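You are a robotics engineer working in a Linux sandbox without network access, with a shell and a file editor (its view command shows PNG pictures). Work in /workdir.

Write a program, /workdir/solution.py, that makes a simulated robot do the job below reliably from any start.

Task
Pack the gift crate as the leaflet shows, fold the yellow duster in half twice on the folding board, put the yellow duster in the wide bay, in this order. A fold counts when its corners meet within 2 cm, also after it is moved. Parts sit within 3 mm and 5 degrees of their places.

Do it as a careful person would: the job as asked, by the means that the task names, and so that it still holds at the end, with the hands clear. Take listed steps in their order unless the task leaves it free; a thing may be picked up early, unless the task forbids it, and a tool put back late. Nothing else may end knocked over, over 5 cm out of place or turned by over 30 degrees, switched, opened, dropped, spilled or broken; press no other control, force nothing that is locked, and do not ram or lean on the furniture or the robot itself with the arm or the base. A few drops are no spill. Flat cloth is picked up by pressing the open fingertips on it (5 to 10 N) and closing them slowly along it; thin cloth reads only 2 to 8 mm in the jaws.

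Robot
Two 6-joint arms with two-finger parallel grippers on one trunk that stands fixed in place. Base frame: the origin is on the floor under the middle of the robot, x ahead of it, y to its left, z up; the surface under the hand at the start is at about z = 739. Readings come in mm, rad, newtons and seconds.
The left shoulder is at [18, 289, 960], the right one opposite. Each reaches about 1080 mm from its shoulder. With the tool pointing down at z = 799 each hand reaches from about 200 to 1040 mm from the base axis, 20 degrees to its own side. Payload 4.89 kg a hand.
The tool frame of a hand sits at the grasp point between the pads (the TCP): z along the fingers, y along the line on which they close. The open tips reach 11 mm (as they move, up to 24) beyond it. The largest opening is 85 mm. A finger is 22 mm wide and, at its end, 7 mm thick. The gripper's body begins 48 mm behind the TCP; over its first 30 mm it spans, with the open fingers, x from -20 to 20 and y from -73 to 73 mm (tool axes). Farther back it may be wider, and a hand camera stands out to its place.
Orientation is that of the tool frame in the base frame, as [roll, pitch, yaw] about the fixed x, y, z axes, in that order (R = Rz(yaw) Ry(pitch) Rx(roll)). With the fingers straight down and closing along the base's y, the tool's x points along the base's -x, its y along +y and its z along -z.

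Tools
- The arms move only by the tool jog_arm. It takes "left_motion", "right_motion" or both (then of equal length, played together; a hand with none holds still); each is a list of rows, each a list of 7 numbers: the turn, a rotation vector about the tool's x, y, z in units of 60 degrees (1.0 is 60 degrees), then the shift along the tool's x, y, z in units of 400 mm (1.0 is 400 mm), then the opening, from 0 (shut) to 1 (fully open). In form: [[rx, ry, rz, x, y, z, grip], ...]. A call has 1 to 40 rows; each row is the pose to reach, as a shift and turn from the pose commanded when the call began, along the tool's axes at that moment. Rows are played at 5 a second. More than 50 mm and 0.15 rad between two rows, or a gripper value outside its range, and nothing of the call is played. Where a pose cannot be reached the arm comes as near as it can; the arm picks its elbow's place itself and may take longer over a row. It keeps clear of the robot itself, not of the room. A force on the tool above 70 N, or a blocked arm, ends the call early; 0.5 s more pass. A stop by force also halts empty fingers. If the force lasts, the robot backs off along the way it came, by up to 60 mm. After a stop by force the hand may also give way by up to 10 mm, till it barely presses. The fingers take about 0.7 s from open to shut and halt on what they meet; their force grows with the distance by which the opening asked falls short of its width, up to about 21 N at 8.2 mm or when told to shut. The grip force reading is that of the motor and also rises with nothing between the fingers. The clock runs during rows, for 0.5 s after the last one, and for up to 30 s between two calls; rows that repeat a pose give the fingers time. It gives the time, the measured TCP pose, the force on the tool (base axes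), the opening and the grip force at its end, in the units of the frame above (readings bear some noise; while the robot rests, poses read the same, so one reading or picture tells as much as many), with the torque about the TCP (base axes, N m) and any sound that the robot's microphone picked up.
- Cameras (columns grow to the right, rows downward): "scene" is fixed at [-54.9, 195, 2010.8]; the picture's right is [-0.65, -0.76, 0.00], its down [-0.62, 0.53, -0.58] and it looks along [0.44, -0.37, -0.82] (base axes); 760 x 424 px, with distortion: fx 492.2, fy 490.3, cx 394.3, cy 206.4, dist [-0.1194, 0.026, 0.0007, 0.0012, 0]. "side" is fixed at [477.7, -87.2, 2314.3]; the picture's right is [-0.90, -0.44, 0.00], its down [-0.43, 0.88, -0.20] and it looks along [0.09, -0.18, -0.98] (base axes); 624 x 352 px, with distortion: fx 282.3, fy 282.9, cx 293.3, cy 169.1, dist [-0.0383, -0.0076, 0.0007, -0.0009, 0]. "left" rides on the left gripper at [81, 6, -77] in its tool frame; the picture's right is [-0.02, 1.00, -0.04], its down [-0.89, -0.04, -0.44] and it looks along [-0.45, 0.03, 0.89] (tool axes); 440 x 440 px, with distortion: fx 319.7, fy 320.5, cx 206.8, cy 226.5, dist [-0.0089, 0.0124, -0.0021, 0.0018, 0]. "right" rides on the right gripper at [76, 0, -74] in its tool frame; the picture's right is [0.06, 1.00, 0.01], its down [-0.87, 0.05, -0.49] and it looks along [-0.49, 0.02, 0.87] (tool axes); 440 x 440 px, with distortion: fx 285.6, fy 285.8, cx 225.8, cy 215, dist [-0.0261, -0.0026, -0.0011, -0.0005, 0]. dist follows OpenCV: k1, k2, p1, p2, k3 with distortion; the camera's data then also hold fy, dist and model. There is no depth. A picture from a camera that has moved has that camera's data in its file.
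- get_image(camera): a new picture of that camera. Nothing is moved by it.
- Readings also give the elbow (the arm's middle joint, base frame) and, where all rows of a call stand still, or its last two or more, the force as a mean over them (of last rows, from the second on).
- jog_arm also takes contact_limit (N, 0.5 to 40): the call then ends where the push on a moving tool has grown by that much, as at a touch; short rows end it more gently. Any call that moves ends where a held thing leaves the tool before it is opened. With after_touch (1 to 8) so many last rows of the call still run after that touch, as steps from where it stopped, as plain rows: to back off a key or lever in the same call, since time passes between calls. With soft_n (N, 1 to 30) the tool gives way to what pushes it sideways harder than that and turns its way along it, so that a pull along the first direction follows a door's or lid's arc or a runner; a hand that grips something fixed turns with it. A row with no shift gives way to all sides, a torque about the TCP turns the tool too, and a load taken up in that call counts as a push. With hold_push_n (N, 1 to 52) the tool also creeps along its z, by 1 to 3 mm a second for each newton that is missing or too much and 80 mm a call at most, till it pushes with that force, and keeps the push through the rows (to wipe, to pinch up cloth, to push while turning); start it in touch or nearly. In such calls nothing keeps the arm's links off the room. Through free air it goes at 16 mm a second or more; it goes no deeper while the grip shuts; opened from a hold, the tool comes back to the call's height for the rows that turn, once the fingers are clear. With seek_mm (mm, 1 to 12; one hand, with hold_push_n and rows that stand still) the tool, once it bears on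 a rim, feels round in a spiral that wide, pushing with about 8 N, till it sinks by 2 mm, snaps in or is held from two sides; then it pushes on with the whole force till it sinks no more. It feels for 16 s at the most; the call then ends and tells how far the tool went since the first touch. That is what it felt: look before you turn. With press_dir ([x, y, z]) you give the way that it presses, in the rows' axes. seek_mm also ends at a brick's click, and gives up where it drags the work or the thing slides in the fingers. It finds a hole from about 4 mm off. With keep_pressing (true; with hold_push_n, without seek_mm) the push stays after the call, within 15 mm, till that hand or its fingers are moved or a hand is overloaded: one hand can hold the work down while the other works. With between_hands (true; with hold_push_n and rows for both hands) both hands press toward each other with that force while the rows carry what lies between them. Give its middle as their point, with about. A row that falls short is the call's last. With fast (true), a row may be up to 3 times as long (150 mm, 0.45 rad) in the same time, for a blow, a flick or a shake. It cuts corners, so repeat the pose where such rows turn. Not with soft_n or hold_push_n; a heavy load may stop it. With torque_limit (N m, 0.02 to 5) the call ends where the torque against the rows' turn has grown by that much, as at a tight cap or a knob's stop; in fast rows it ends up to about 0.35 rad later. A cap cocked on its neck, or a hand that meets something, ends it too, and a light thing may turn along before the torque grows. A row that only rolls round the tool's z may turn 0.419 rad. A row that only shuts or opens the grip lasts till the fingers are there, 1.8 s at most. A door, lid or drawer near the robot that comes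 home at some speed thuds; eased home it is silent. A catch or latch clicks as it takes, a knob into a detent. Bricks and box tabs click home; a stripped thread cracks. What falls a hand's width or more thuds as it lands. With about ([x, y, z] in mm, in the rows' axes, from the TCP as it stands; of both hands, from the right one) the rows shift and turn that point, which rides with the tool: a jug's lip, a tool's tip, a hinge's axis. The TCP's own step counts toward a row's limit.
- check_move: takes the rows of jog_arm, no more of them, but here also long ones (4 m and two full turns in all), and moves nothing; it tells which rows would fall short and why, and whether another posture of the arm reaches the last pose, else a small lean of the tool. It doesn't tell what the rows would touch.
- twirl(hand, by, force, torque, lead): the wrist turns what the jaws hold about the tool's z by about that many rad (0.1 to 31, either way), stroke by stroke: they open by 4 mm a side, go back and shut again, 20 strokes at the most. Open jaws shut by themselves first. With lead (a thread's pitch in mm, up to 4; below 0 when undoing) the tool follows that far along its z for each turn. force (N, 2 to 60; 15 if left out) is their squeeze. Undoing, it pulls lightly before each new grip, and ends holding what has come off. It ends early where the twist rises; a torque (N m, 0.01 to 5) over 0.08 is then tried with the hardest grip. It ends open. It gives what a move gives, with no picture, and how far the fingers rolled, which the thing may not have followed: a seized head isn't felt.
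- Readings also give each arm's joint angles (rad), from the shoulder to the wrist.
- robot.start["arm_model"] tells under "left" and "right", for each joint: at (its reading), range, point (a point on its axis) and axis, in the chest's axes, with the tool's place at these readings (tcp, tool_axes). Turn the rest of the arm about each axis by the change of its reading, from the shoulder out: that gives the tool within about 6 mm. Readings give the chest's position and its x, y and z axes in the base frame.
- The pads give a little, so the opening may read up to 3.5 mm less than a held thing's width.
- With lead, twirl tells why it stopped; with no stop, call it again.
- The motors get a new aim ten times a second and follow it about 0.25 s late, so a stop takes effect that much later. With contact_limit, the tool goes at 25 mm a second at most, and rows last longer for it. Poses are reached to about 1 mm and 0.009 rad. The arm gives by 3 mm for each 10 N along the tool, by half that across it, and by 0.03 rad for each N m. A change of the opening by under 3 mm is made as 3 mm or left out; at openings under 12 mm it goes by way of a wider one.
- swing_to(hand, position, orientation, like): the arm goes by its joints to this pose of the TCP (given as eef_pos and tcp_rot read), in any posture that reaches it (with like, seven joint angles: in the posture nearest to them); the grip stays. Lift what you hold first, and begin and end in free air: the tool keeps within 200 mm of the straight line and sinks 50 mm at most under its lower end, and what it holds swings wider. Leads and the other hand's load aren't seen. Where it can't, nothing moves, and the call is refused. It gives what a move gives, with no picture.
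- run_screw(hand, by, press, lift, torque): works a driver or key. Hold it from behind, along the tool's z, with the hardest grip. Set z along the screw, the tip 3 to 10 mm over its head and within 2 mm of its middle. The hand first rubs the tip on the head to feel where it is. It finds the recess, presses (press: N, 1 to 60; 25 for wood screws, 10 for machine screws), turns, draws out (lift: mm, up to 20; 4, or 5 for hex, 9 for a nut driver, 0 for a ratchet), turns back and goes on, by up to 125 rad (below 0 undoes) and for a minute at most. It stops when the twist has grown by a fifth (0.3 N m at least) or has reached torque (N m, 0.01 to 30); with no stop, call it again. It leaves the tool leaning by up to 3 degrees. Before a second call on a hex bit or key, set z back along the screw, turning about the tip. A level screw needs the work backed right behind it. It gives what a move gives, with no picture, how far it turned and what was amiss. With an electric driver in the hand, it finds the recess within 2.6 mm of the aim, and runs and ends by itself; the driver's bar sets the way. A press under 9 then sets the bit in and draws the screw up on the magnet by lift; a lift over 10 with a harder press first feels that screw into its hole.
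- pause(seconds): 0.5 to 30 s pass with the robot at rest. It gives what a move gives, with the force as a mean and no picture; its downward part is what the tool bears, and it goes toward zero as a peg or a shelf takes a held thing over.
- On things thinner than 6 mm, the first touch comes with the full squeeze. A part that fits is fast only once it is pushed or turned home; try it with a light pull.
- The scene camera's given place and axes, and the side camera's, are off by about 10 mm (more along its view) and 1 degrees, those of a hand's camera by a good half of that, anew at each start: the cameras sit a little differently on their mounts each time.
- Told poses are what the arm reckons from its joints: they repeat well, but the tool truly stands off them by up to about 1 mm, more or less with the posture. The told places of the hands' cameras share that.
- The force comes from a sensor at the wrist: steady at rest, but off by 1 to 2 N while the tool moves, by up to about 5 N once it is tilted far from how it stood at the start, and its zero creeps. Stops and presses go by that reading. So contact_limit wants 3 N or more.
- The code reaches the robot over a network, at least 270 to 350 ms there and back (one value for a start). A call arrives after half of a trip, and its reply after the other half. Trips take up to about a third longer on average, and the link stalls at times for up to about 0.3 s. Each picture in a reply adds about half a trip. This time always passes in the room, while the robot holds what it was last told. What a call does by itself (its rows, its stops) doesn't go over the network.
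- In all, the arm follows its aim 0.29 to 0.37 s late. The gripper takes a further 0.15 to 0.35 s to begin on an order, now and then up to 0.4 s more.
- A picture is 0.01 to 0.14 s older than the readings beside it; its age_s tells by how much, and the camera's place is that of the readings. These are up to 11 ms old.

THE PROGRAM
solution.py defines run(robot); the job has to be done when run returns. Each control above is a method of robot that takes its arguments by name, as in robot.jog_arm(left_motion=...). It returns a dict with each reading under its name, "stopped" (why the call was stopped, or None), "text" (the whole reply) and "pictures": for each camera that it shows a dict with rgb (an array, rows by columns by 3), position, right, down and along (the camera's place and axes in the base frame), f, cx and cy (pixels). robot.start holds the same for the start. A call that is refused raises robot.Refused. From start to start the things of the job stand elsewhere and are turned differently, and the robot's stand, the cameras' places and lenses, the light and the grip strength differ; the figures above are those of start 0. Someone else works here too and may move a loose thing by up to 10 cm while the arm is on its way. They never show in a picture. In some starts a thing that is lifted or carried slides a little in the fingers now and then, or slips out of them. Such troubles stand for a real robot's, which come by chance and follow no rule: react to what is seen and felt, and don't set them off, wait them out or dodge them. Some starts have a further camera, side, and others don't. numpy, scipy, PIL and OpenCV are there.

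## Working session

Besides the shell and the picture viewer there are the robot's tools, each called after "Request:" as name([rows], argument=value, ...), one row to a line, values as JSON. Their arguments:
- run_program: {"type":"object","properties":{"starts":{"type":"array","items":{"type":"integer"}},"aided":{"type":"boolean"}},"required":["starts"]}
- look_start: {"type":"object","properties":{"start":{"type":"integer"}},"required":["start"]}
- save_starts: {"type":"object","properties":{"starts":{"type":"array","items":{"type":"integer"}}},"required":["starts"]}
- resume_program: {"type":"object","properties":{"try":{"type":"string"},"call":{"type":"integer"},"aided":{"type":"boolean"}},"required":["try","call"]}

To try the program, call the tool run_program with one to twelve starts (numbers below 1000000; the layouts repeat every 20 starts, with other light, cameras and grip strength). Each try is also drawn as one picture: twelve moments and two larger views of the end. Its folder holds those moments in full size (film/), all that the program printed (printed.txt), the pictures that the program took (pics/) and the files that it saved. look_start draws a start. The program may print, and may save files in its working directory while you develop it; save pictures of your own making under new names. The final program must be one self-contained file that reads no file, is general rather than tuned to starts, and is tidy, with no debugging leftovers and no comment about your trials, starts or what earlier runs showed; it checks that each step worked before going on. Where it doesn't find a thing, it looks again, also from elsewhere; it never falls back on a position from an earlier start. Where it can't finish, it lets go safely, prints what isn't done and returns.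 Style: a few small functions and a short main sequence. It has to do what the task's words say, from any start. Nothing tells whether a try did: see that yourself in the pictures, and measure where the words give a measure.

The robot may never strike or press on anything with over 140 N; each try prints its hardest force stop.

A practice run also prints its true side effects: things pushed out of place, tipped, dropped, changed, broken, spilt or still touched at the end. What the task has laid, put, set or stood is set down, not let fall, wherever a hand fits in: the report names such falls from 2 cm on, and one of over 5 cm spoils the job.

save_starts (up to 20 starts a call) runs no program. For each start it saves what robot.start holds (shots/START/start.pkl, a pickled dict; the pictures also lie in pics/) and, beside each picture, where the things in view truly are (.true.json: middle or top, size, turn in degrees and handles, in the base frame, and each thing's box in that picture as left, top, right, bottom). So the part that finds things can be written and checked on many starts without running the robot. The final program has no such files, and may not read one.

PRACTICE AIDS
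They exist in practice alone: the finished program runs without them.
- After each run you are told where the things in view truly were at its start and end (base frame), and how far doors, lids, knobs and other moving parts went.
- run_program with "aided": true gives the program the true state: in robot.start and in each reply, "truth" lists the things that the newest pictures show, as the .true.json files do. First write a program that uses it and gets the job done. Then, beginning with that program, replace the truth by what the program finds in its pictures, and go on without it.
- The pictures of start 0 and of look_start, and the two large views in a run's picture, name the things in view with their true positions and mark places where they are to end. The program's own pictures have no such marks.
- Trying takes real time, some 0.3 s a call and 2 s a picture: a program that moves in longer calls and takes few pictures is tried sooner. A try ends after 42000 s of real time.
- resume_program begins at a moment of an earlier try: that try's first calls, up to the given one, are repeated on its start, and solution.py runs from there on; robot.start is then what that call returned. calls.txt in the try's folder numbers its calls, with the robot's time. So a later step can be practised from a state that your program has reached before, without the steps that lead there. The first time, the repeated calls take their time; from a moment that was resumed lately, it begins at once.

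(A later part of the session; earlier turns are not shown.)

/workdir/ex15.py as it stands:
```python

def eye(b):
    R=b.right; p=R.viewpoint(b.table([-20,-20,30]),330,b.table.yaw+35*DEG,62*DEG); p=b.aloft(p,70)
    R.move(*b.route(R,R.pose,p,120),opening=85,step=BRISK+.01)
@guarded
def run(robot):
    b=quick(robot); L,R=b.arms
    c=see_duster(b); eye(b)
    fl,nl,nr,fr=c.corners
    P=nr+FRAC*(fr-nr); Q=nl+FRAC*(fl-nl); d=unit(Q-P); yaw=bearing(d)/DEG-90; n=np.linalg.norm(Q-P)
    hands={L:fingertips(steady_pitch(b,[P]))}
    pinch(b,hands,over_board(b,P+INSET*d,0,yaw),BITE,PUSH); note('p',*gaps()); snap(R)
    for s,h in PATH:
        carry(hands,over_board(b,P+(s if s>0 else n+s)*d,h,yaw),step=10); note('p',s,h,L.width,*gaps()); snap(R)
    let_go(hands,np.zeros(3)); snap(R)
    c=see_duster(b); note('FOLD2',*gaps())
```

```bash
cd /workdir && cat src/a_core.py src/j_main.py ex25.py debug.py mk.sh
```

```text
"""Pack the gift crate by its leaflet, fold the yellow duster twice and lay it in the wide bay.

Lengths are in mm and angles in rad, in the robot's base frame unless a name says otherwise.
"""
import itertools

import cv2
import numpy as np
from scipy import ndimage
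from scipy.optimize import least_squares
from scipy.spatial.distance import cdist
from scipy.spatial.transform import Rotation

UP = np.array([0.0, 0.0, 1.0])
DEG = np.pi / 180
FULL_OPENING = 85.0
SLOW, BRISK = 45.0, 80.0  # mm a row


class Failed(Exception):
    """A step could not be done."""


# ---------------------------------------------------------------- geometry

def unit(v):
    return v / np.maximum(np.linalg.norm(v, axis=-1, keepdims=True), 1e-9)


def wrap(angle, period=2 * np.pi):
    return (angle + period / 2) % period - period / 2


def heading(angle):
    return np.array([np.cos(angle), np.sin(angle), 0.0])


def bearing(v):
    return np.arctan2(v[1], v[0])


def turn(vector):
    return cv2.Rodrigues(np.asarray(vector, float))[0]


def turn_vector(matrix):
    return Rotation.from_matrix(matrix).as_rotvec()


class Pose:
    """A frame: calling it takes points from its own axes into its parent's."""

    def __init__(self, p, R=None):
        self.p = np.array(p, float)
        self.R = np.eye(3) if R is None else R

    def __call__(self, points):
        return np.asarray(points, float) @ self.R.T + self.p

    def __matmul__(self, other):
        return Pose(self(other.p), self.R @ other.R)

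    def __add__(self, shift):
        return Pose(self.p + shift, self.R)

    def local(self, points):
        return (np.asarray(points, float) - self.p) @ self.R

    def inverse(self):
        return Pose(-self.p @ self.R, self.R.T)

    @property
    def yaw(self):
        return bearing(self.R[:, 0])


def level(p, yaw=0.0):
    """An upright frame."""
    return Pose(p, turn(UP * yaw))


def tool(p, yaw=0.0, pitch=0.0):
    """Fingers down with the camera behind them as seen along yaw; pitch tips them forward."""
    return Pose(p, turn(UP * yaw) @ turn([0, -pitch, 0]) @ np.diag([-1.0, 1.0, -1.0]))


def tip_reach(opening):
    """How far the fingertips stand beyond the TCP."""
    return np.interp(opening, [0, 17, 34, 51, 68, 85], [23.8, 23.8, 22.7, 20.4, 16.4, 10.5])


def lattice(xs, ys, zs):
    return np.array(list(itertools.product(xs, ys, zs)), float)


def sheet(xs, ys, z=0.0):
    """A level grid of points, indexed by x and then y."""
    return np.stack(np.meshgrid(xs, ys, [z], indexing="ij"), -1)[:, :, 0].astype(float)


def beads(corners):
    """Points at most 35 mm apart along a polyline."""
    return np.concatenate([np.linspace(a, b, 2 + int(np.linalg.norm(b - a) / 35)) for a, b in zip(corners, corners[1:])])


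def finger_blocks(opening):
    """The corners of convex blocks that make up the two fingers, in tool axes."""
    inner, tip = opening / 2, tip_reach(opening)
    levels = [(11, inner, inner + 7, tip), (11, inner, inner + 10, tip - 20), (11, inner, inner + 14, tip - 37),
              (19, inner, inner + 30, tip - 45), (20, 0, max(inner + 30, 62), -80)]
    return [np.vstack([lattice([-x, 0, x], [side * y0, side * y1], [z]) for x, y0, y1, z in pair])
            for side in (1, -1) for pair in zip(levels, levels[1:])]


PALM = lattice([-32, 32], [-40, 40], [-80, -66])
CAMERA_AND_PLUG = np.vstack([lattice([60, 85, 112], [-25, 0, 25], [-105, -68]), lattice([-58], [-20, 20], [-72])])


def hand_points(opening):
    """Points all over the outside of the hand, in tool axes."""
    blocks = finger_blocks(opening)
    return np.vstack(blocks + [(block[:6] + block[6:]) / 2 for block in blocks] + [PALM, CAMERA_AND_PLUG])


def beyond(a, b):
    """The signed distance from a corner, given those from its two faces."""
    return np.hypot(np.maximum(a, 0), np.maximum(b, 0)) + np.minimum(np.maximum(a, b), 0)


class Box:
    """An obstacle between two corners, given in a frame; its upright edges may be rounded."""

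    def __init__(self, frame, low, high, radius=0.0):
        self.frame, self.low, self.high, self.radius = frame, np.array(low, float), np.array(high, float), radius

    def distance(self, points):
        q = self.frame.local(points)
        x, y, z = np.moveaxis(np.maximum(self.low - q, q - self.high), -1, 0)
        return beyond(beyond(x + self.radius, y + self.radius) - self.radius, z)

    def corners(self):
        return self.frame(lattice(*zip(self.low, self.high)))

    def hides(self, points, eye):
        q = self.frame.local(points)
        ray = self.frame.local(eye) - q + 1e-9
        a, b = (self.low + 0.3 - q) / ray, (self.high - 0.3 - q) / ray
        return np.maximum(np.minimum(a, b).max(-1), 0) < np.minimum(np.maximum(a, b).min(-1), 1)


# ---------------------------------------------------------------- cameras

class Picture:
    """A picture and its camera. The owner's mount_error corrects the camera's told place."""

    def __init__(self, data, owner=None):
        self.rgb = np.ascontiguousarray(data["rgb"], np.uint8)
        u, _, vt = np.linalg.svd(np.array([data["right"], data["down"], data["along"]], float).T)
        self.told = Pose(data["position"], u @ vt)
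        self.owner = owner
        self.focal = np.array([data["f"], data.get("fy", data["f"])], float)
        self.centre = np.array([data["cx"], data["cy"]], float)
        self.dist = np.array(data.get("dist", np.zeros(5)), float)
        self.tone = np.log(cv2.GaussianBlur(self.rgb.astype(np.float32), (0, 0), 0.6) + 12)
        self.clear = np.pad(np.ones(np.subtract(self.rgb.shape[:2], 6), np.float32), 3)
        for block in finger_blocks(owner.width + 4) + [PALM] + owner.load if owner else []:
            self.hide(owner.pose(block), margin=9)

    @property
    def pose(self):
        return self.told @ self.owner.mount_error if self.owner else self.told

    def pixels(self, points):
        q = self.pose.local(points)
        depth = np.maximum(q[..., 2], 1e-3)
        x, y = np.clip(q[..., 0] / depth, -1.4, 1.4), np.clip(q[..., 1] / depth, -1.4, 1.4)
        k1, k2, p1, p2, k3 = self.dist
        r = x * x + y * y
        gain = 1 + r * (k1 + r * (k2 + r * k3))
        bent = [x * gain + 2 * p1 * x * y + p2 * (r + 2 * x * x),
                y * gain + 2 * p2 * x * y + p1 * (r + 2 * y * y)]
        return np.stack(bent, -1) * self.focal + self.centre

    def hide(self, corners, margin=3):
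        """Leave out the part of the picture that a convex body covers."""
        hull = cv2.convexHull(self.pixels(corners).round().astype(np.int32))
        cv2.fillConvexPoly(self.clear, hull, 0)
        cv2.polylines(self.clear, [hull], True, 0, 2 * margin)

    def sights(self, pixels):
        """Lines of sight through pixels, in the camera's axes."""
        bent = (np.asarray(pixels, float).reshape(-1, 1, 2) - self.centre) / self.focal
        flat = cv2.undistortPoints(bent, np.eye(3), self.dist).reshape(-1, 2)
        return unit(np.column_stack([flat, np.ones(len(flat))]))

    def on_level(self, pixels, z):
        pose = self.pose
        rays = self.sights(pixels) @ pose.R.T
        return pose.p + rays * (z - pose.p[2]) / np.minimum(rays[:, 2:], -1e-3)

    def at(self, pixels):
        """Log colours at a grid of pixels, and which of them are in clear view."""
        pixels = pixels.astype(np.float32)
        return (cv2.remap(self.tone, pixels, None, cv2.INTER_LINEAR, borderMode=cv2.BORDER_REPLICATE),
                cv2.remap(self.clear, pixels, None, cv2.INTER_NEAREST) > 0)

    def sample(self, points):
        return self.at(self.pixels(points))


# ---------------------------------------------------------------- arms

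class Arm:
    UPPER, FORE, SIDESTEP, WRIST, HAND = 426.0, 392.0, 134.0, 100.0, 242.0

    def __init__(self, robot, name):
        self.robot, self.name = robot, name
        self.side = 1 if name == "left" else -1
        start = robot.start
        self.base = np.add(start["chest position"], start["arm_model"][name]["point"][0])
        self.rest = tool(self.base + [300, self.side * 60, 100])
        self.read(start)
        self.opening = min(self.width, FULL_OPENING)
        self.mount_error = Pose(np.zeros(3))
        self.grey = np.zeros(3)
        self.load = []  # convex blocks of what it holds, in tool axes
        self.picture = Picture(start["pictures"][name], self)
        self.mount = self.pose.inverse() @ self.picture.told

    def read(self, reply):
        key = self.name + "_"
        self.pose = Pose(reply[key + "eef_pos"], Rotation.from_euler("xyz", reply[key + "tcp_rot"]).as_matrix())
        self.width = reply[key + "width"]
        self.force = np.array(reply[key + "wrist_force"], float)
        self.torque = 1000 * np.array(reply[key + "torque"], float)
        self.reply = reply

    def look(self):
        self.picture = Picture(self.robot.get_image(camera=self.name)["pictures"][self.name], self)
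        return self.picture

    def posture(self, pose):
        """For a tool pose: the corners of the arm from the elbow on, its stretch and the hand's roll."""
        wrist = pose([0, 0, -self.HAND])
        out = wrist - self.base
        swing = bearing(out) + self.side * np.arcsin(min(1.0, self.SIDESTEP / np.hypot(*out[:2])))
        left = heading(swing + np.pi / 2)
        ahead = unit(np.cross(pose.R[:, 2], left))
        knuckle = wrist - self.WRIST * ahead
        end = knuckle + self.side * self.SIDESTEP * left
        stretch = np.linalg.norm(end - self.base)
        along = (stretch ** 2 + self.UPPER ** 2 - self.FORE ** 2) / (2 * stretch)
        line = (end - self.base) / stretch
        elbow = self.base + along * line + np.sqrt(max(self.UPPER ** 2 - along ** 2, 0)) * np.cross(line, left)
        roll = np.arctan2(-ahead @ pose.R[:, 1], -ahead @ pose.R[:, 0])
        corners = [elbow, end, end + self.side * 15 * left, knuckle, knuckle - 15 * ahead, wrist,
                   pose([0, 0, -self.HAND - 15]), pose([0, 0, -115])]
        return np.array(corners), stretch, roll

    def reaches(self, pose, slack=0):
        _, stretch, roll = self.posture(pose)
        return 160 < stretch < 800 + 8 * slack and abs(roll) < 2.92 + 0.08 * slack

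    def spheres(self, pose):
        """Centres of spheres of 45 mm radius that cover the arm from the elbow to the gripper's body."""
        return beads(self.posture(pose)[0])

    def shoulder(self, pose):
        """Points along the middle of the shoulder and the upper arm, which stands out to the inner side."""
        elbow, end, outside = self.posture(pose)[0][:3]
        inward = 138 * unit(end - outside)
        return beads([self.base - 160 * UP, self.base, self.base + inward, elbow + inward])

    def coordinates(self, pose):
        """Place, lean and yaw, with the yaw counted the way the wrist can roll."""
        axis = np.cross(-UP, pose.R[:, 2])
        lean = unit(axis) * np.arctan2(np.linalg.norm(axis), -pose.R[2, 2])
        yaw = bearing(-(turn(-lean) @ pose.R)[:, 0])
        near = bearing(pose.p - self.base) + self.posture(pose)[2]
        return np.r_[pose.p, lean[:2], near + wrap(yaw - near)]

    def steps(self, start, goal, step):
        """How many rows the way takes, at so many mm a row."""
        way = self.coordinates(goal) - self.coordinates(start)
        swing = 0.13 if step <= SLOW else 0.3
        return max(1, int(np.ceil(max(np.linalg.norm(way[:3]) / step, np.linalg.norm(way[3:]) / swing))))

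    def line(self, start, goal, count):
        way = np.linspace(self.coordinates(start), self.coordinates(goal), count + 1)[1:]
        return [Pose(c[:3], turn([c[3], c[4], 0]) @ tool(c[:3], c[5]).R) for c in way]

    def rows(self, poses, openings):
        steps = [self.pose.inverse() @ pose for pose in poses]
        return [[*map(float, turn_vector(s.R) / (60 * DEG)), *map(float, s.p / 400), float(w / FULL_OPENING)]
                for s, w in zip(steps, openings)]

    def can_follow(self, poses):
        """Whether the arm keeps clear of the rest of the robot on this way."""
        rows = self.rows(poses, [self.opening] * len(poses))
        return "fall short" not in self.robot.check_move(**{self.name + "_motion": rows[-40:]})["text"]

    def play(self, poses, opening=None, **options):
        return play({self: poses}, opening, **options)

    def move(self, *goals, **options):
        return move({self: goals}, **options)

    def viewpoint(self, target, distance, yaw, slant):
        """The tool pose that shows the target clear of the fingers, seen at a slant from the vertical."""
        sight = self.mount.R @ unit(np.array([0, -0.18, 1]))
        pose = tool(target, yaw, slant - np.arctan2(-sight[0], sight[2]))
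        return pose + -pose.R @ (self.mount.p + distance * sight)


def play(paths, opening=None, **options):
    """Run one arm or both through their poses. Returns why they stopped early, or None."""
    total, done = len(next(iter(paths.values()))), 0
    openings = {arm: np.broadcast_to(arm.opening if opening is None else opening, total) for arm in paths}
    while done < total:
        end = done + 1
        while end < min(total, done + 40) and all(np.trace(arm.pose.R.T @ paths[arm][end].R) > -0.6 for arm in paths):
            end += 1
        rows = {arm.name + "_motion": arm.rows(paths[arm][done:end], openings[arm][done:end]) for arm in paths}
        reply = next(iter(paths)).robot.jog_arm(**rows, **options)
        for arm, poses in paths.items():
            arm.read(reply)
            arm.opening = openings[arm][end - 1]
        if reply["stopped"]:
            return reply["stopped"]
        if any(np.linalg.norm(arm.pose.p - poses[end - 1].p) > 12 for arm, poses in paths.items()):
            return "the arm fell short"
        done = end
    return None


def move(goals, opening=None, step=SLOW, **options):
    """Move one arm or both, in step, along straight lines through their goals."""
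    paths = {arm: [arm.pose] for arm in goals}
    for stage in zip(*goals.values()):
        count = max(arm.steps(paths[arm][-1], goal, step) for arm, goal in zip(goals, stage))
        for arm, goal in zip(goals, stage):
            paths[arm] += arm.line(paths[arm][-1], goal, count)
    if step > SLOW:
        options["fast"] = True
    return play({arm: poses[1:] for arm, poses in paths.items()}, opening, **options)


# ---------------------------------------------------------------- the job

def prepare_folding(bench):
    """Find the table's edge and the best place along it; the left arm now rests with its shoulder turned away."""
    see_duster(bench, [-70, 0])
    bench.front = table_front(bench.left.picture, bench.table)
    bench.left.rest = tool(bench.table([-790, bench.table.local(bench.left.base)[1] + 400, 300]), 120 * DEG)
    return best_place(bench, {bench.left: 100, bench.right: -100}, range(-20, 71, 10))[1]


def fold_duster(bench):
    y = prepare_folding(bench)
    cloth = spread(bench, see_duster(bench), y)
    note("FLAT", is_flat(cloth), bench.front, y)
    cloth = first_fold(bench, cloth, y)
    note("FOLD1", *gaps())
    cloth = second_fold(bench, cloth)
    note("FOLD2", *gaps())
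    return cloth

@guarded
def run(robot):
    b=Bench(robot); take_stock(b); keep(b)
    for p in b.parts:
        try: pack(b,p)
        except Failed as e: note('FAILED',e)
    keep(b); note('PACKED'); STATE['eye']=b.arms
    put_away(b,fold_duster(b)); note('END',*gaps())

# ---- development hooks
import json as _json, sys as _sys
np.set_printoptions(precision=2,suppress=True,linewidth=200)
LOG={'looks':[],'notes':[]}; STATE={}
def note(*a):
    b=STATE.get('bench'); t=max(x.reply['t'] for x in b.arms) if b else 0
    open('notes.txt','a').write(f'{t:.0f} '+' '.join(str(x) for x in a).replace('array','').replace('np.float64','')+'\n')
def _look(self):
    r=self.robot.get_image(camera=self.name); f=_sys._getframe(1); names=[]
    while f and len(names)<6: names.append(f.f_code.co_name); f=f.f_back
    b=STATE.get('bench')
    LOG['looks'].append({'arm':self.name,'width':self.width,'by':names,'tag':STATE.get('tag'),'truth':r.get('truth'),'t':self.reply['t'],
        'err':[self.mount_error.p.tolist(),self.mount_error.R.tolist()],'grey':list(map(float,self.grey)),'mount':[self.mount.p.tolist(),self.mount.R.tolist()],
        'table':[*b.table.p,b.table.yaw] if b and b.table else None})
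    _json.dump(LOG,open('log.json','w'))
    self.picture=Picture(r['pictures'][self.name],self); return self.picture
Arm.look=_look
_init=Bench.__init__
def _i(self,robot): _init(self,robot); STATE['bench']=self
Bench.__init__=_i
_play=play
def play(paths,opening=None,**o):
    s=_play(paths,opening,**o)
    for a,p in paths.items():
        e=a.pose.p-p[-1].p
        if (s and 'changed by' not in s) or (not s and np.linalg.norm(e)>7 and 'hold_push_n' not in o): note('!!',a.name,s,e,_sys._getframe(2).f_code.co_name,_sys._getframe(3).f_code.co_name)
    t=next(iter(paths)).reply['text']
    for l in t.split('\n'):
        if 'sound' in l or 'heard' in l or 'out of reach' in l: note('>>',l.replace('out of reach, approached as far as the arm can','OOR')[:200])
    return s
def true(name):
    for l in LOG['looks'][::-1]:
        T=[t for t in l['truth'] or [] if name in t['name']]
        if T: return T
def quick(robot):
    import pickle
    d=robot.get_image(camera='left')['pictures']['left']; q=pickle.load(open('/workdir/cal/quick.pkl','rb'))[round(d['f'],1),round(d['cx'],1)]
    class Rb:
        start=pickle.load(open(f'/workdir/shots/{q["s"]}/start.pkl','rb'))
        def __getattr__(s,n): return getattr(robot,n)
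    b=Bench(Rb()); r=robot.pause(seconds=.5); b.table=level(q['table'][:3],q['table'][3]); STATE['s']=q['s']; STATE['T']=q['T']
    for a in b.arms: a.read(r); a.opening=min(a.width,85); a.mount_error=Pose(*q['err'][a.name]); a.grey=q['grey'][a.name]
    c=[t for t in q['T'] if 'crate' in t['name']][0]; s=c['size'][0]/176; F=level([*c['centre'][:2],b.table.p[2]],(c['yaw']+90)*DEG)
    class C:
        bulk=lambda _:Box(F,[-158*s,-95*s,0],[158*s,95*s,50*s]); bay=lambda _:F@Pose([-56*s,0,5.5*s])
    b.crate=C(); return b
def keep(b):
    import pickle
    p=b.left.picture
    pickle.dump({'key':(round(p.focal[0],1),round(p.centre[0],1)),'start':{k:(v if k!='pictures' else {n:v[n] for n in('left','right')}) for k,v in b.robot.start.items()},'table':[*b.table.p,b.table.yaw],
      'arms':{a.name:(a.mount_error.p,a.mount_error.R,a.grey) for a in b.arms},'crate':(b.crate.pose.p,b.crate.pose.R,b.crate.scale)},open('state.pkl','wb'))
def again(robot):
    import pickle,glob
    d=robot.get_image(camera='left')['pictures']['left']
    q=next(q for q in (pickle.load(open(f,'rb')) for f in sorted(glob.glob('/workdir/runs/*/state.pkl'))[::-1]) if q['key']==(round(d['f'],1),round(d['cx'],1)))
    class Rb:
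        start=q['start']
        def __getattr__(s,n): return getattr(robot,n)
    b=Bench(Rb()); r=robot.pause(seconds=.5); b.table=level(q['table'][:3],q['table'][3])
    for a in b.arms: a.read(r); a.opening=min(a.width,85)*(a.width>6); a.mount_error=Pose(*q['arms'][a.name][:2]); a.grey=q['arms'][a.name][2]
    b.crate=Crate(); b.crate.pose=Pose(*q['crate'][:2]); b.crate.scale=q['crate'][2]
    for p in b.parts: p.scale=b.crate.scale; p.pose=seat_of(b,p); b.packed.append(p)
    return b
def corners():
    b=STATE['bench']; T=[t for t in max((a.reply for a in b.arms),key=lambda r:r['t']).get('truth') or [] if 'duster' in t['name']] or true('duster')
    return b.table.local(T[0]['own_corners'])
def snap(*arms):
    for a in arms: a.look()
    note('snap',corners().round().astype(int).tolist(),[a.width for a in arms])
def watch():
    b=STATE['bench']
    for a in STATE.get('eye',()): a.look()
def eye(b,target=(-60,-100,30),dist=480,yaw=55,slant=60):
    R=b.right; p=R.viewpoint(b.table(target),dist,b.table.yaw+yaw*DEG,slant*DEG); p=b.aloft(p,110)
    R.move(*b.route(R,R.pose,p,130),opening=85,step=BRISK+.01); STATE['eye']=1
def gaps():
    c=corners(); return [int(np.linalg.norm(c[i]-c[j])) for i,j in((0,1),(2,3),(1,2),(3,0),(0,2),(1,3))],c.round().astype(int).tolist()
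def legs(t,arms):
    b=STATE['bench']; c=corners(); out=[]
    for a in arms:
        p=b.table.local(a.pose([0,0,24])); d=np.linalg.norm(c-p,axis=1); i=sorted(np.argsort(d)[:4//len(arms)]); out+=[a.name[0],{int(k):int(round(d[k])) for k in i},a.width,'F',int(a.force[2])]
    note(t,*out,*([c.round().astype(int).tolist()] if 'hang' in t else []))
_see=see_duster
def see_duster(b,*a):
    c=_see(b,*a); note('  see',true('duster')[0]['lies_open'],c.size.round(),round(c.bulge,3),round(c.yaw),c.sides.round().astype(int)); return c
def _truth():
    b=STATE['bench']; r=max((a.reply for a in b.arms),key=lambda r:r['t']); l=LOG['looks'][-1]
    return (l['truth'] if l['t']>=r['t'] else r.get('truth')) or []
def _near(part,p):
    T=[t for t in _truth() if {'long divider':'long pale','short divider':'short dark'}.get(part.name,part.name) in t['name']]
    return min(T,key=lambda t:np.linalg.norm(t['centre']-p)) if T else None
def _off(part,F):
    h=(part.RIM if isinstance(part,Crate) else part.height)*part.scale/2; t=_near(part,F([0,0,h]))
    if not t: return 'unseen'
    return '(%.1f %.1f %.1f y%.0f t%d)'%(*(F.local(t['centre'])-[0,0,h]),wrap(t['yaw']-F.yaw/DEG,90)*(not isinstance(part,Round)),t['tilt'])
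def err(part): return _off(part,part.pose)
def inhand(part,arm,grip): return _off(part,arm.pose@grip.inverse())
def seat_err(part):
    b=STATE['bench']; t=_near(b.crate,b.crate.pose.p)
    return _off(part,seat_of(b,part)+np.r_[t['centre'][:2]-b.crate.pose.p[:2],0]) if t else 'no crate'
def guarded(f):
    def run(robot):
        try: f(robot)
        except Exception:
            import traceback; note("CRASH",[(f.name,f.lineno) for f in traceback.extract_tb(_sys.exc_info()[2])][1:],repr(_sys.exc_info()[1]))
    return run
# sh mk.sh ex15.py 'A=1;B=2'
(cat src/*.py debug.py $1; echo "$2") > solution.py; python3 -c "import solution"
```

```bash
cd /workdir && cat src/b_calib.py src/c_vision.py src/d_things.py
```

```text
# ---------------------------------------------------------------- hand-eye calibration

def features(picture):
    grey = cv2.cvtColor(picture.rgb, cv2.COLOR_RGB2GRAY)
    grey = np.uint8(255 * (grey / 255) ** 0.7)
    sift = cv2.SIFT_create(1500, 3, 0.008, 8, 1.6, True)
    points, marks = sift.detectAndCompute(grey, None)
    return picture.sights([p.pt for p in points]), np.sqrt(marks / marks.sum(1, keepdims=True))


def ray_gap(origin_a, ray_a, origin_b, ray_b):
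    """How far two rays pass each other, and how far along each of them."""
    normal = np.cross(ray_a, ray_b)
    square = np.maximum((normal ** 2).sum(-1), 1e-9)
    between = origin_b - origin_a
    return ((between * normal).sum(-1) / np.sqrt(square),
            (np.cross(between, ray_b) * normal).sum(-1) / square,
            (np.cross(between, ray_a) * normal).sum(-1) / square)


def matched_sights(a, b, found):
    (sights_a, marks_a), (sights_b, marks_b) = found[a], found[b]
    alike = marks_a @ marks_b.T
    i = np.arange(len(alike))
    j = alike.argmax(1)
    second = np.partition(alike, -2, axis=1)[:, -2]
    gap, far_a, far_b = ray_gap(a.pose.p, sights_a @ a.pose.R.T, b.pose.p, sights_b[j] @ b.pose.R.T)
    good = (alike.argmax(0)[j] == i) & (1 - alike[i, j] < 0.75 * (1 - second)) & (np.abs(gap) < 25)
    good &= (np.minimum(far_a, far_b) > 160) & (np.maximum(far_a, far_b) < 800)
    return sights_a[good], sights_b[j[good]], np.hypot(far_a, far_b)[good]


def calibrate(arms, pictures):
    """Correct the cameras' mounts so that lines of sight to the same features meet."""
    found = {picture: features(picture) for picture in pictures}
    pairs = [(a, b, *matched_sights(a, b, found)) for a, b in itertools.combinations(pictures, 2)
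             if np.linalg.norm(a.told.p - b.told.p) > 60]
    pairs = [pair for pair in pairs if len(pair[2]) >= 8]

    def gaps(x):
        for arm, error in zip(arms, x.reshape(-1, 6)):
            arm.mount_error = Pose(error[:3], turn(error[3:] / 500))
        poses = {picture: picture.pose for picture in pictures}
        return np.concatenate([ray_gap(poses[a].p, sa @ poses[a].R.T, poses[b].p, sb @ poses[b].R.T)[0] * 400 / far
                               for a, b, sa, sb, far in pairs] + [x / 10])

    x = np.zeros(6 * len(arms))
    for spread in (5, 2, 0.7):
        x = least_squares(gaps, x, loss="cauchy", f_scale=spread, max_nfev=25).x
    return np.abs(gaps(x))


# ---------------------------------------------------------------- edges

def chroma(tone):
    """Red and blue against green."""
    return tone[..., ::2] - tone[..., 1:2]


def pieces(corners, length=12.0, closed=False):
    """A polyline as short segments."""
    corners = np.array(list(corners) + list(corners[:1] if closed else []), float)
    cuts = [np.linspace(a, b, 1 + max(1, round(np.linalg.norm(b - a) / length))) for a, b in zip(corners, corners[1:])]
    return np.concatenate([np.stack([cut[:-1], cut[1:]], 1) for cut in cuts])


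def rectangle(half_x, half_y, z):
    return np.array([[half_x, half_y, z], [-half_x, half_y, z], [-half_x, -half_y, z], [half_x, -half_y, z]], float)


def nearest_edges(picture, segments, reach):
    """Per segment: the edge point seen beside it, the image normal, its strength, and whether it is in view."""
    ends = picture.pixels(segments)
    middle, along = ends.mean(1), ends[:, 1] - ends[:, 0]
    normal = unit(along[:, ::-1] * [1, -1])
    across = np.arange(-reach - 1, reach + 1.25, 0.5)
    grid = (middle[:, None, None] + np.linspace(-0.35, 0.35, 5)[:, None, None] * along[:, None, None]
            + across[:, None] * normal[:, None, None])
    tone, clear = picture.at(grid.reshape(len(ends), -1, 2))
    profile = np.exp(tone).reshape(len(ends), 5, -1, 3).mean(1)
    slope = np.linalg.norm((profile[:, 2:] - profile[:, :-2]) / profile.mean(1, keepdims=True), axis=-1)
    before, here, after = slope[:, :-2], slope[:, 1:-1], slope[:, 2:]
    peaks = here * (here >= before) * (here > after)
    best = np.arange(len(ends)), (np.sqrt(peaks) * np.exp(-0.7 * (across[2:-2] / reach) ** 2)).argmax(1)
    shift = across[2:-2][best[1]] + 0.25 * np.clip((after - before) / (2 * here - before - after + 1e-9), -1, 1)[best]
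    return middle + shift[:, None] * normal, normal, peaks[best], clear.all(1)


def fit_edges(pictures, edges, spread, reaches, solids=()):
    """Find the corrections x, about as large as spread, that put edges(x, picture) on the pictures' edges.

    Returns x and the share of the visible segments that found an edge, for the worse of x's first two directions.
    """
    x = np.zeros(len(spread))
    for reach in reaches:
        found = []
        for picture in pictures:
            segments = edges(x, picture)
            point, normal, strength, seen = nearest_edges(picture, segments, reach)
            for solid in solids:
                seen &= ~solid.hides(edges(0 * x, picture).mean(1), picture.pose.p)
            found.append((picture, seen, point[seen], normal[seen], strength[seen]))
        weight = np.clip((np.concatenate([f[-1] for f in found]) - 0.02) / 0.06, 0, 1)

        def misses(x):
            return np.concatenate([((picture.pixels(edges(x, picture)[seen]).mean(1) - point) * normal).sum(1)
                                   for picture, seen, point, normal, _ in found])

        for _ in range(3):
            miss = misses(x)
            slopes = np.column_stack([(misses(x + step) - miss) * 100 for step in np.diag(spread) / 100])
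            trust = weight / (1 + (miss / (0.3 * reach)) ** 2)
            x = x - spread * np.linalg.solve(slopes.T * trust @ slopes + np.eye(len(x)),
                                             slopes.T @ (trust * miss) + x / spread)
    telling = slopes[:, :2] ** 2
    return x, ((weight * (np.abs(misses(x)) < 1.3)) @ telling / (telling.sum(0) + 2)).min()


# ---------------------------------------------------------------- the table

BOARD_HALF, BOARD_TOP = 160.0, 5.0


def spot_board(pictures, z):
    """The table's frame under the middle of the green folding board, roughly, and how clearly it shows."""
    best = (0.0, None)
    for yaw in np.arange(-30, 31, 2) * DEG:
        frame = level([550, 250, z + BOARD_TOP], yaw)
        points = frame(sheet(np.arange(-480, 480, 4), np.arange(-680, 680, 4)))
        score = np.zeros((4,) + points.shape[:2])
        for picture in pictures:
            tone, clear = picture.sample(points)
            green = np.where(clear, -chroma(tone)[..., 0], np.nan)
            for k, (axis, sign) in enumerate(itertools.product((0, 1), (1, -1))):
                step = np.roll(green, 38 * sign, axis) - np.roll(green, 42 * sign, axis)
                step = ndimage.uniform_filter1d(np.clip(np.nan_to_num(step) / 0.15, -1, 1), 80, 1 - axis)
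                score[k] = np.maximum(score[k], step)
        cell = np.unravel_index(score.mean(0).argmax(), score.shape[1:])
        if score.mean(0)[cell] > best[0]:
            best = score.mean(0)[cell], level(points[cell] - BOARD_TOP * UP, yaw)
    return best[1], best[0]


def fit_board(pictures, table):
    outline = pieces(rectangle(BOARD_HALF, BOARD_HALF, BOARD_TOP), 16, closed=True)
    outward = np.cross(unit(outline[:, 1] - outline[:, 0]), UP)

    def edges(x, picture):
        facing = outward @ table.local(picture.pose.p) > BOARD_HALF
        return (table @ level(x[:3], x[3]))(outline - BOARD_TOP * UP * facing[:, None, None])

    x, _ = fit_edges(pictures, edges, [10, 10, 10, 0.05], (8, 5, 3, 2))
    return table @ level(x[:3], x[3])


def table_grey(pictures, table):
    """The colour of the bare table beside the board, as these pictures show it."""
    points = table(sheet(np.arange(170, 200, 4), np.arange(-400, 150, 4)))
    return np.median(np.vstack([tone[clear] for tone, clear in (p.sample(points) for p in pictures)]), axis=0)


# ---------------------------------------------------------------- the crate and its parts

def merge(samples):
    """The mean of several pictures' values, each where it has a clear view."""
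    total = sum(values * clear[..., None] for values, clear in samples)
    return total / np.maximum(sum(clear for _, clear in samples), 1)[..., None]


def shade(tone):
    """Brightness, red and blue."""
    return np.concatenate([tone[..., 1:2], chroma(tone)], -1)


def from_above(pictures, points):
    """Per point of a level grid: the way its edges run, as a vector of twice their angle, and its shade."""
    samples = []
    for picture in pictures:
        tone, clear = picture.sample(points)
        dx, dy = np.gradient(cv2.GaussianBlur(tone, (0, 0), 0.8), axis=(0, 1))
        xx, yy, xy = (dx * dx).sum(-1), (dy * dy).sum(-1), (dx * dy).sum(-1)
        run = np.stack([yy - xx, -2 * xy], -1) / (xx + yy + 0.004)[..., None]
        samples.append((np.concatenate([run, shade(tone - picture.owner.grey)], -1), clear))
    return np.float32(merge(samples))


def gather(image, cells, weights=1.0):
    """Per cell of the image: the weighted mean of the cells at these offsets from it."""
    cells = np.round(cells).astype(int)
    reach = np.abs(cells).max(0)
    kernel = np.zeros(2 * reach + 1, np.float32)
    np.add.at(kernel, tuple((cells + reach).T), weights / len(cells))
    return cv2.filter2D(image, -1, kernel, borderType=cv2.BORDER_CONSTANT)


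def ring(radius, z, count=24):
    return np.array([radius * heading(angle) + z * UP for angle in np.arange(count) * 2 * np.pi / count])


class Thing:
    """An upright thing. Its measures hold for scale 1, in a frame under the middle of its foot.

    Each kind gives rims (its level outlines), patches (points, their shade, and the leeway of that),
    blocks (the arguments of Boxes; so many of them are hollow) and edges(eye). A part also gives its height,
    the lowest point that fingertips may reach on it, its width there, and the turns in degrees at which it can be gripped and at which it fits.
    """
    pose, scale, patches, bands, hollow = None, 1.0, (), (), 0

    def solids(self, pose=None):
        return [Box(pose or self.pose, *(self.scale * np.array(v) for v in block)) for block in self.blocks]

    def spot(self, pictures, area, half_size, yaws, scales=None, cell=1.0, taken=()):
        """Look for the best match round the origin of the frame that it would stand on. Returns how good it is."""
        margin = 1.15 * np.linalg.norm(self.rims[0][..., :2], axis=-1).max() + 8
        grid = sheet(*(np.arange(-half - margin, half + margin, cell) for half in half_size))
        heights = {points[..., 2].max() for points in self.rims + [patch[0] for patch in self.patches]}
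        layers = {z: from_above(pictures, area(grid + self.scale * z * UP)) for z in heights}
        free = (np.abs(grid[..., :2]) <= half_size).all(-1)
        for box in taken:
            free &= box.distance(area(grid + 20 * UP)) > 8
        best = -np.inf
        for yaw, scale in itertools.product(yaws, [self.scale] if scales is None else scales):
            to_cells = turn(UP * yaw * DEG)[:2].T * scale / cell
            score = np.where(free, 0.0, -9.0)
            for rim in self.rims:
                middles, angle = rim.mean(1) @ to_cells, 2 * bearing(((rim[:, 1] - rim[:, 0]) @ to_cells).T)
                for k, weights in enumerate((np.cos(angle), np.sin(angle))):
                    score = score + gather(layers[rim[0, 0, 2]][..., k], middles, weights) / len(self.rims)
            for points, colour, leeway in self.patches:
                miss = (gather(layers[points[0, 2]][..., 2:], points @ to_cells) - colour) / leeway
                score = score - 0.05 * np.minimum((miss ** 2).sum(-1), 12)
            for points, weight in self.bands:
                score = score + weight * gather(layers[points[0, 2]][..., 2], points @ to_cells)
            if score.max() > best:
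                best, self.scale = score.max(), scale
                self.pose = area @ level(grid.reshape(-1, 3)[score.argmax()], yaw * DEG)
        return best

    def fit(self, pictures, others=(), lift=1e-4, growth=1e-6):
        """Refine the pose by the edges in the pictures. Returns the share of them that was found."""
        def edges(x, picture):
            return (self.pose @ level(x[:3], x[3]))((self.scale + x[4]) * shapes[picture])

        shapes = {picture: self.edges(self.pose.local(picture.pose.p) / self.scale) for picture in pictures}
        solids = self.solids()[self.hollow:] + [box for other in others for box in other.solids()]
        x, share = fit_edges(pictures, edges, [3, 3, lift, 0.05, growth], (6, 4, 3, 2), solids)
        self.pose, self.scale = self.pose @ level(x[:3], x[3]), self.scale + x[4]
        return share


class Crate(Thing):
    """Its x runs from the open front to the back wall."""
    name = "gift crate"
    LENGTH, WIDTH, WALL, RIM, FLOOR = 151.0, 87.9, 7.35, 46.5, 5.5
    SIDE_GROOVES, BACK_GROOVES, GROOVE = (88.3, 30.7, -141.5), (27.8, -27.8), 3.25

    def __init__(self):
        x, y = self.LENGTH, self.WIDTH
        back, side = x - self.WALL, y - self.WALL
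        self.outer = np.array([[-x, y, 0], [x, y, 0], [x, -y, 0], [-x, -y, 0]])
        self.inner = np.array([[-x, -side, 0], [back, -side, 0], [back, side, 0], [-x, side, 0]])
        self.tops = []
        self.add_top(np.vstack([self.outer, self.inner]) + self.RIM * UP)
        self.blocks = [([-x, side, 0], [x, y, self.RIM]), ([-x, -y, 0], [x, -side, self.RIM]),
                       ([back, -y, 0], [x, y, self.RIM]), ([-x, -y, 0], [x, y, self.FLOOR])]
        lips = [-self.GROOVE, self.GROOVE]
        self.lips = np.vstack([lattice(np.add.outer(self.SIDE_GROOVES, lips).flat, [-side, side], [0]),
                               lattice([back], np.add.outer(self.BACK_GROOVES, lips).flat, [0])])

    def add_top(self, outline):
        """Count the top of a wall or of a fitted board among the lines that the crate is known by."""
        self.tops.append(outline)
        self.rims = [np.vstack([pieces(top, 2, closed=True) for top in self.tops])]

    def edges(self, eye):
        sill = self.inner[[0, 3]] + self.FLOOR * UP * (eye[0] > -self.LENGTH)
        grooves = [pieces([lip + 10 * UP, lip + self.RIM * UP], 9) for lip in self.lips]
        return np.vstack([*(pieces(top, closed=True) for top in self.tops), pieces(sill), *grooves])

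    def bulk(self):
        reach = self.scale * np.array([self.LENGTH + 7, self.WIDTH + 7, self.RIM + 4])
        return Box(self.pose, reach * [-1, -1, 0], reach)

    def bay(self):
        """The frame on the floor in the middle of the wide bay."""
        return self.pose @ Pose(self.scale * np.array([np.mean(self.SIDE_GROOVES[1:]), 0, self.FLOOR]))


class Slat(Thing):
    """A divider or the name board, standing on its edge along its x. Slots open downward."""
    height, width = 39.0, 5.25

    def __init__(self, name, length, colour, leeway, slots=()):
        self.name, self.slots = name, slots
        self.turns, self.grip_turns = (0,) if slots else (0, 180), (0, 180)
        self.hold = [31.5 if slots else 0, 0, 12.5]
        self.top = rectangle(length / 2, self.width / 2, self.height)
        outline = pieces(self.top, 1, closed=True)
        self.rims = [outline, outline, np.vstack([pieces(self.top[[0, 3]], 1), pieces(self.top[[1, 2]], 1)])]
        self.patches = [(lattice(np.arange(-length / 2, length / 2), [0], [self.height]), colour, leeway)]
        self.blocks = [(self.top[2] * [1, 1, 0], self.top[0])]

    def edges(self, eye):
        uprights = [pieces([corner, corner - 30 * UP], 6) for corner in self.top]
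        return np.vstack([pieces(self.top, closed=True), *uprights])

    def slot_contrast(self, pictures, others):
        """How much more its face shows slots where they should be than where they would be if it were turned round."""
        samples = []
        for picture in pictures:
            eye = unit(self.pose.local(picture.pose.p))[1]
            xs = np.add.outer(np.outer([1, -1], self.slots), [-5.5, 0, 5.5]).ravel()
            points = self.pose(self.scale * lattice(xs, [np.sign(eye) * 3], range(9, 18))).reshape(len(xs), -1, 3)
            tone, clear = picture.sample(points)
            for box in (box for other in others for box in other.solids()):
                clear &= ~box.hides(points, picture.pose.p)
            samples.append((tone - picture.owner.grey, clear & (abs(eye) > 0.3)))
        beside, at, beyond_it = np.moveaxis(shade(merge(samples)).mean(1).reshape(2, -1, 3, 3), 2, 0)
        depth = ((at - beside) * (at - beyond_it)).sum((1, 2))
        return depth[0] - depth[1]


class Round(Thing):
    """A bottle, spool or jar, as drums (radius, from, to) stacked from the top down."""
    turns = grip_turns = range(0, 360, 15)

    def __init__(self, name, drums, patches):
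        self.name, self.drums, self.patches = name, drums, patches
        radius, _, self.height = drums[0]
        self.width, self.hold = 2 * radius, [0, 0, max(self.height - 20, 43.5)]
        self.rims = [pieces(ring(radius, self.height), 1, closed=True)]
        self.blocks = [([-r, -r, low], [r, r, high], r) for r, low, high in drums]

    def edges(self, eye):
        lines = [pieces(ring(self.width / 2, self.height), closed=True)]
        for (radius, low, high), side in itertools.product(self.drums, (1, -1)):
            flank = radius * heading(bearing(eye) + side * np.arccos(radius / max(np.hypot(*eye[:2]), radius)))
            lines.append(pieces([flank + low * UP, flank + high * UP], 8))
        return np.vstack(lines)


class Pot(Thing):
    """A square pot that narrows toward its foot; its corners stand a little above its rim."""
    name = "seedling pot"
    turns = grip_turns = range(0, 360, 90)
    hollow = 1
    height, width, hold = 62.0, 43.5, [0, 0, 43.5]
    rims = [pieces(rectangle(half, half, 57.5), 1, closed=True) for half in (21.6, 18.2)]
    patches = [(ring(9, 57.5), [-0.72, 0.15, -0.15], [0.4, 0.08, 0.12])]
    bands = [(pieces(rectangle(half, half, 57.5), 1, closed=True)[:, 0], weight)
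             for half, weight in ((16.5, -0.35), (19.9, 0.5), (23.3, -0.15))]
    blocks = [([-22, -22, 45], [22, 22, 62]), ([-17, -17, 0], [17, 17, 45])]

    def edges(self, eye):
        rim = [pieces([[half, -12, 57.5], [half, 12, 57.5]], 6) for half in (21.6, 18.2)]
        side = np.vstack(rim + [pieces([[17.5, 17.5, 5], [21.4, 21.4, 55]], 10)])
        return np.vstack([level([0, 0, 0], angle * DEG)(side) for angle in self.turns])


def kit():
    """The parts in the leaflet's order, each with its place in the crate: x, y and turn in degrees."""
    long = ("long divider", 165, [0.22, 0.06, -0.08], [0.35, 0.07, 0.12])
    short = ("short divider", 123, [-0.24, 0.21, -0.2], [0.35, 0.09, 0.15], (-53.7, 3.8))
    bottle = [(11.05, 70, 86.8), (18.3, 0, 55)]
    feed = [(ring(6, 86.8), [0.65, 0, 0.05], [0.35, 0.08, 0.15]), (ring(16, 57), [-0.2, -0.3, -0.1], [0.6, 0.2, 0.2])]
    oil = [(ring(6, 86.8), [-0.43, 0, 0.08], [0.4, 0.08, 0.13]), (ring(16, 57), [-0.7, 0.25, -0.15], [0.4, 0.15, 0.2])]
    spool = [(ring(14, 62.6), [0.32, 0.17, -0.26], [0.35, 0.09, 0.16])]
    wax = [(ring(14, 60.7), [0.38, 0.19, -0.85], [0.35, 0.12, 0.3])]
    return {Slat(*long): (88.3, 0, 90), Slat(*long): (30.7, 0, 90),
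            Slat(*short): (84.4, 27.8, 0), Slat(*short): (84.4, -27.8, 0),
            Round("twine spool", [(20.75, 0, 62.6)], spool): (117.3, 0, 0),
            Round("feed bottle", bottle, feed): (117.3, 55.5, 0),
            Round("oil bottle", bottle, oil): (117.3, -55.5, 0),
            Pot(): (59.5, 55.5, 0), Pot(): (59.5, -55.5, 0),
            Round("wax jar", [(21.65, 0, 60.7)], wax): (59.5, 0, 0),
            Slat("name board", 165, [-0.6, 0.72, 0], [0.35, 0.2, 0.3]): (-141.5, 0, 90)}
```

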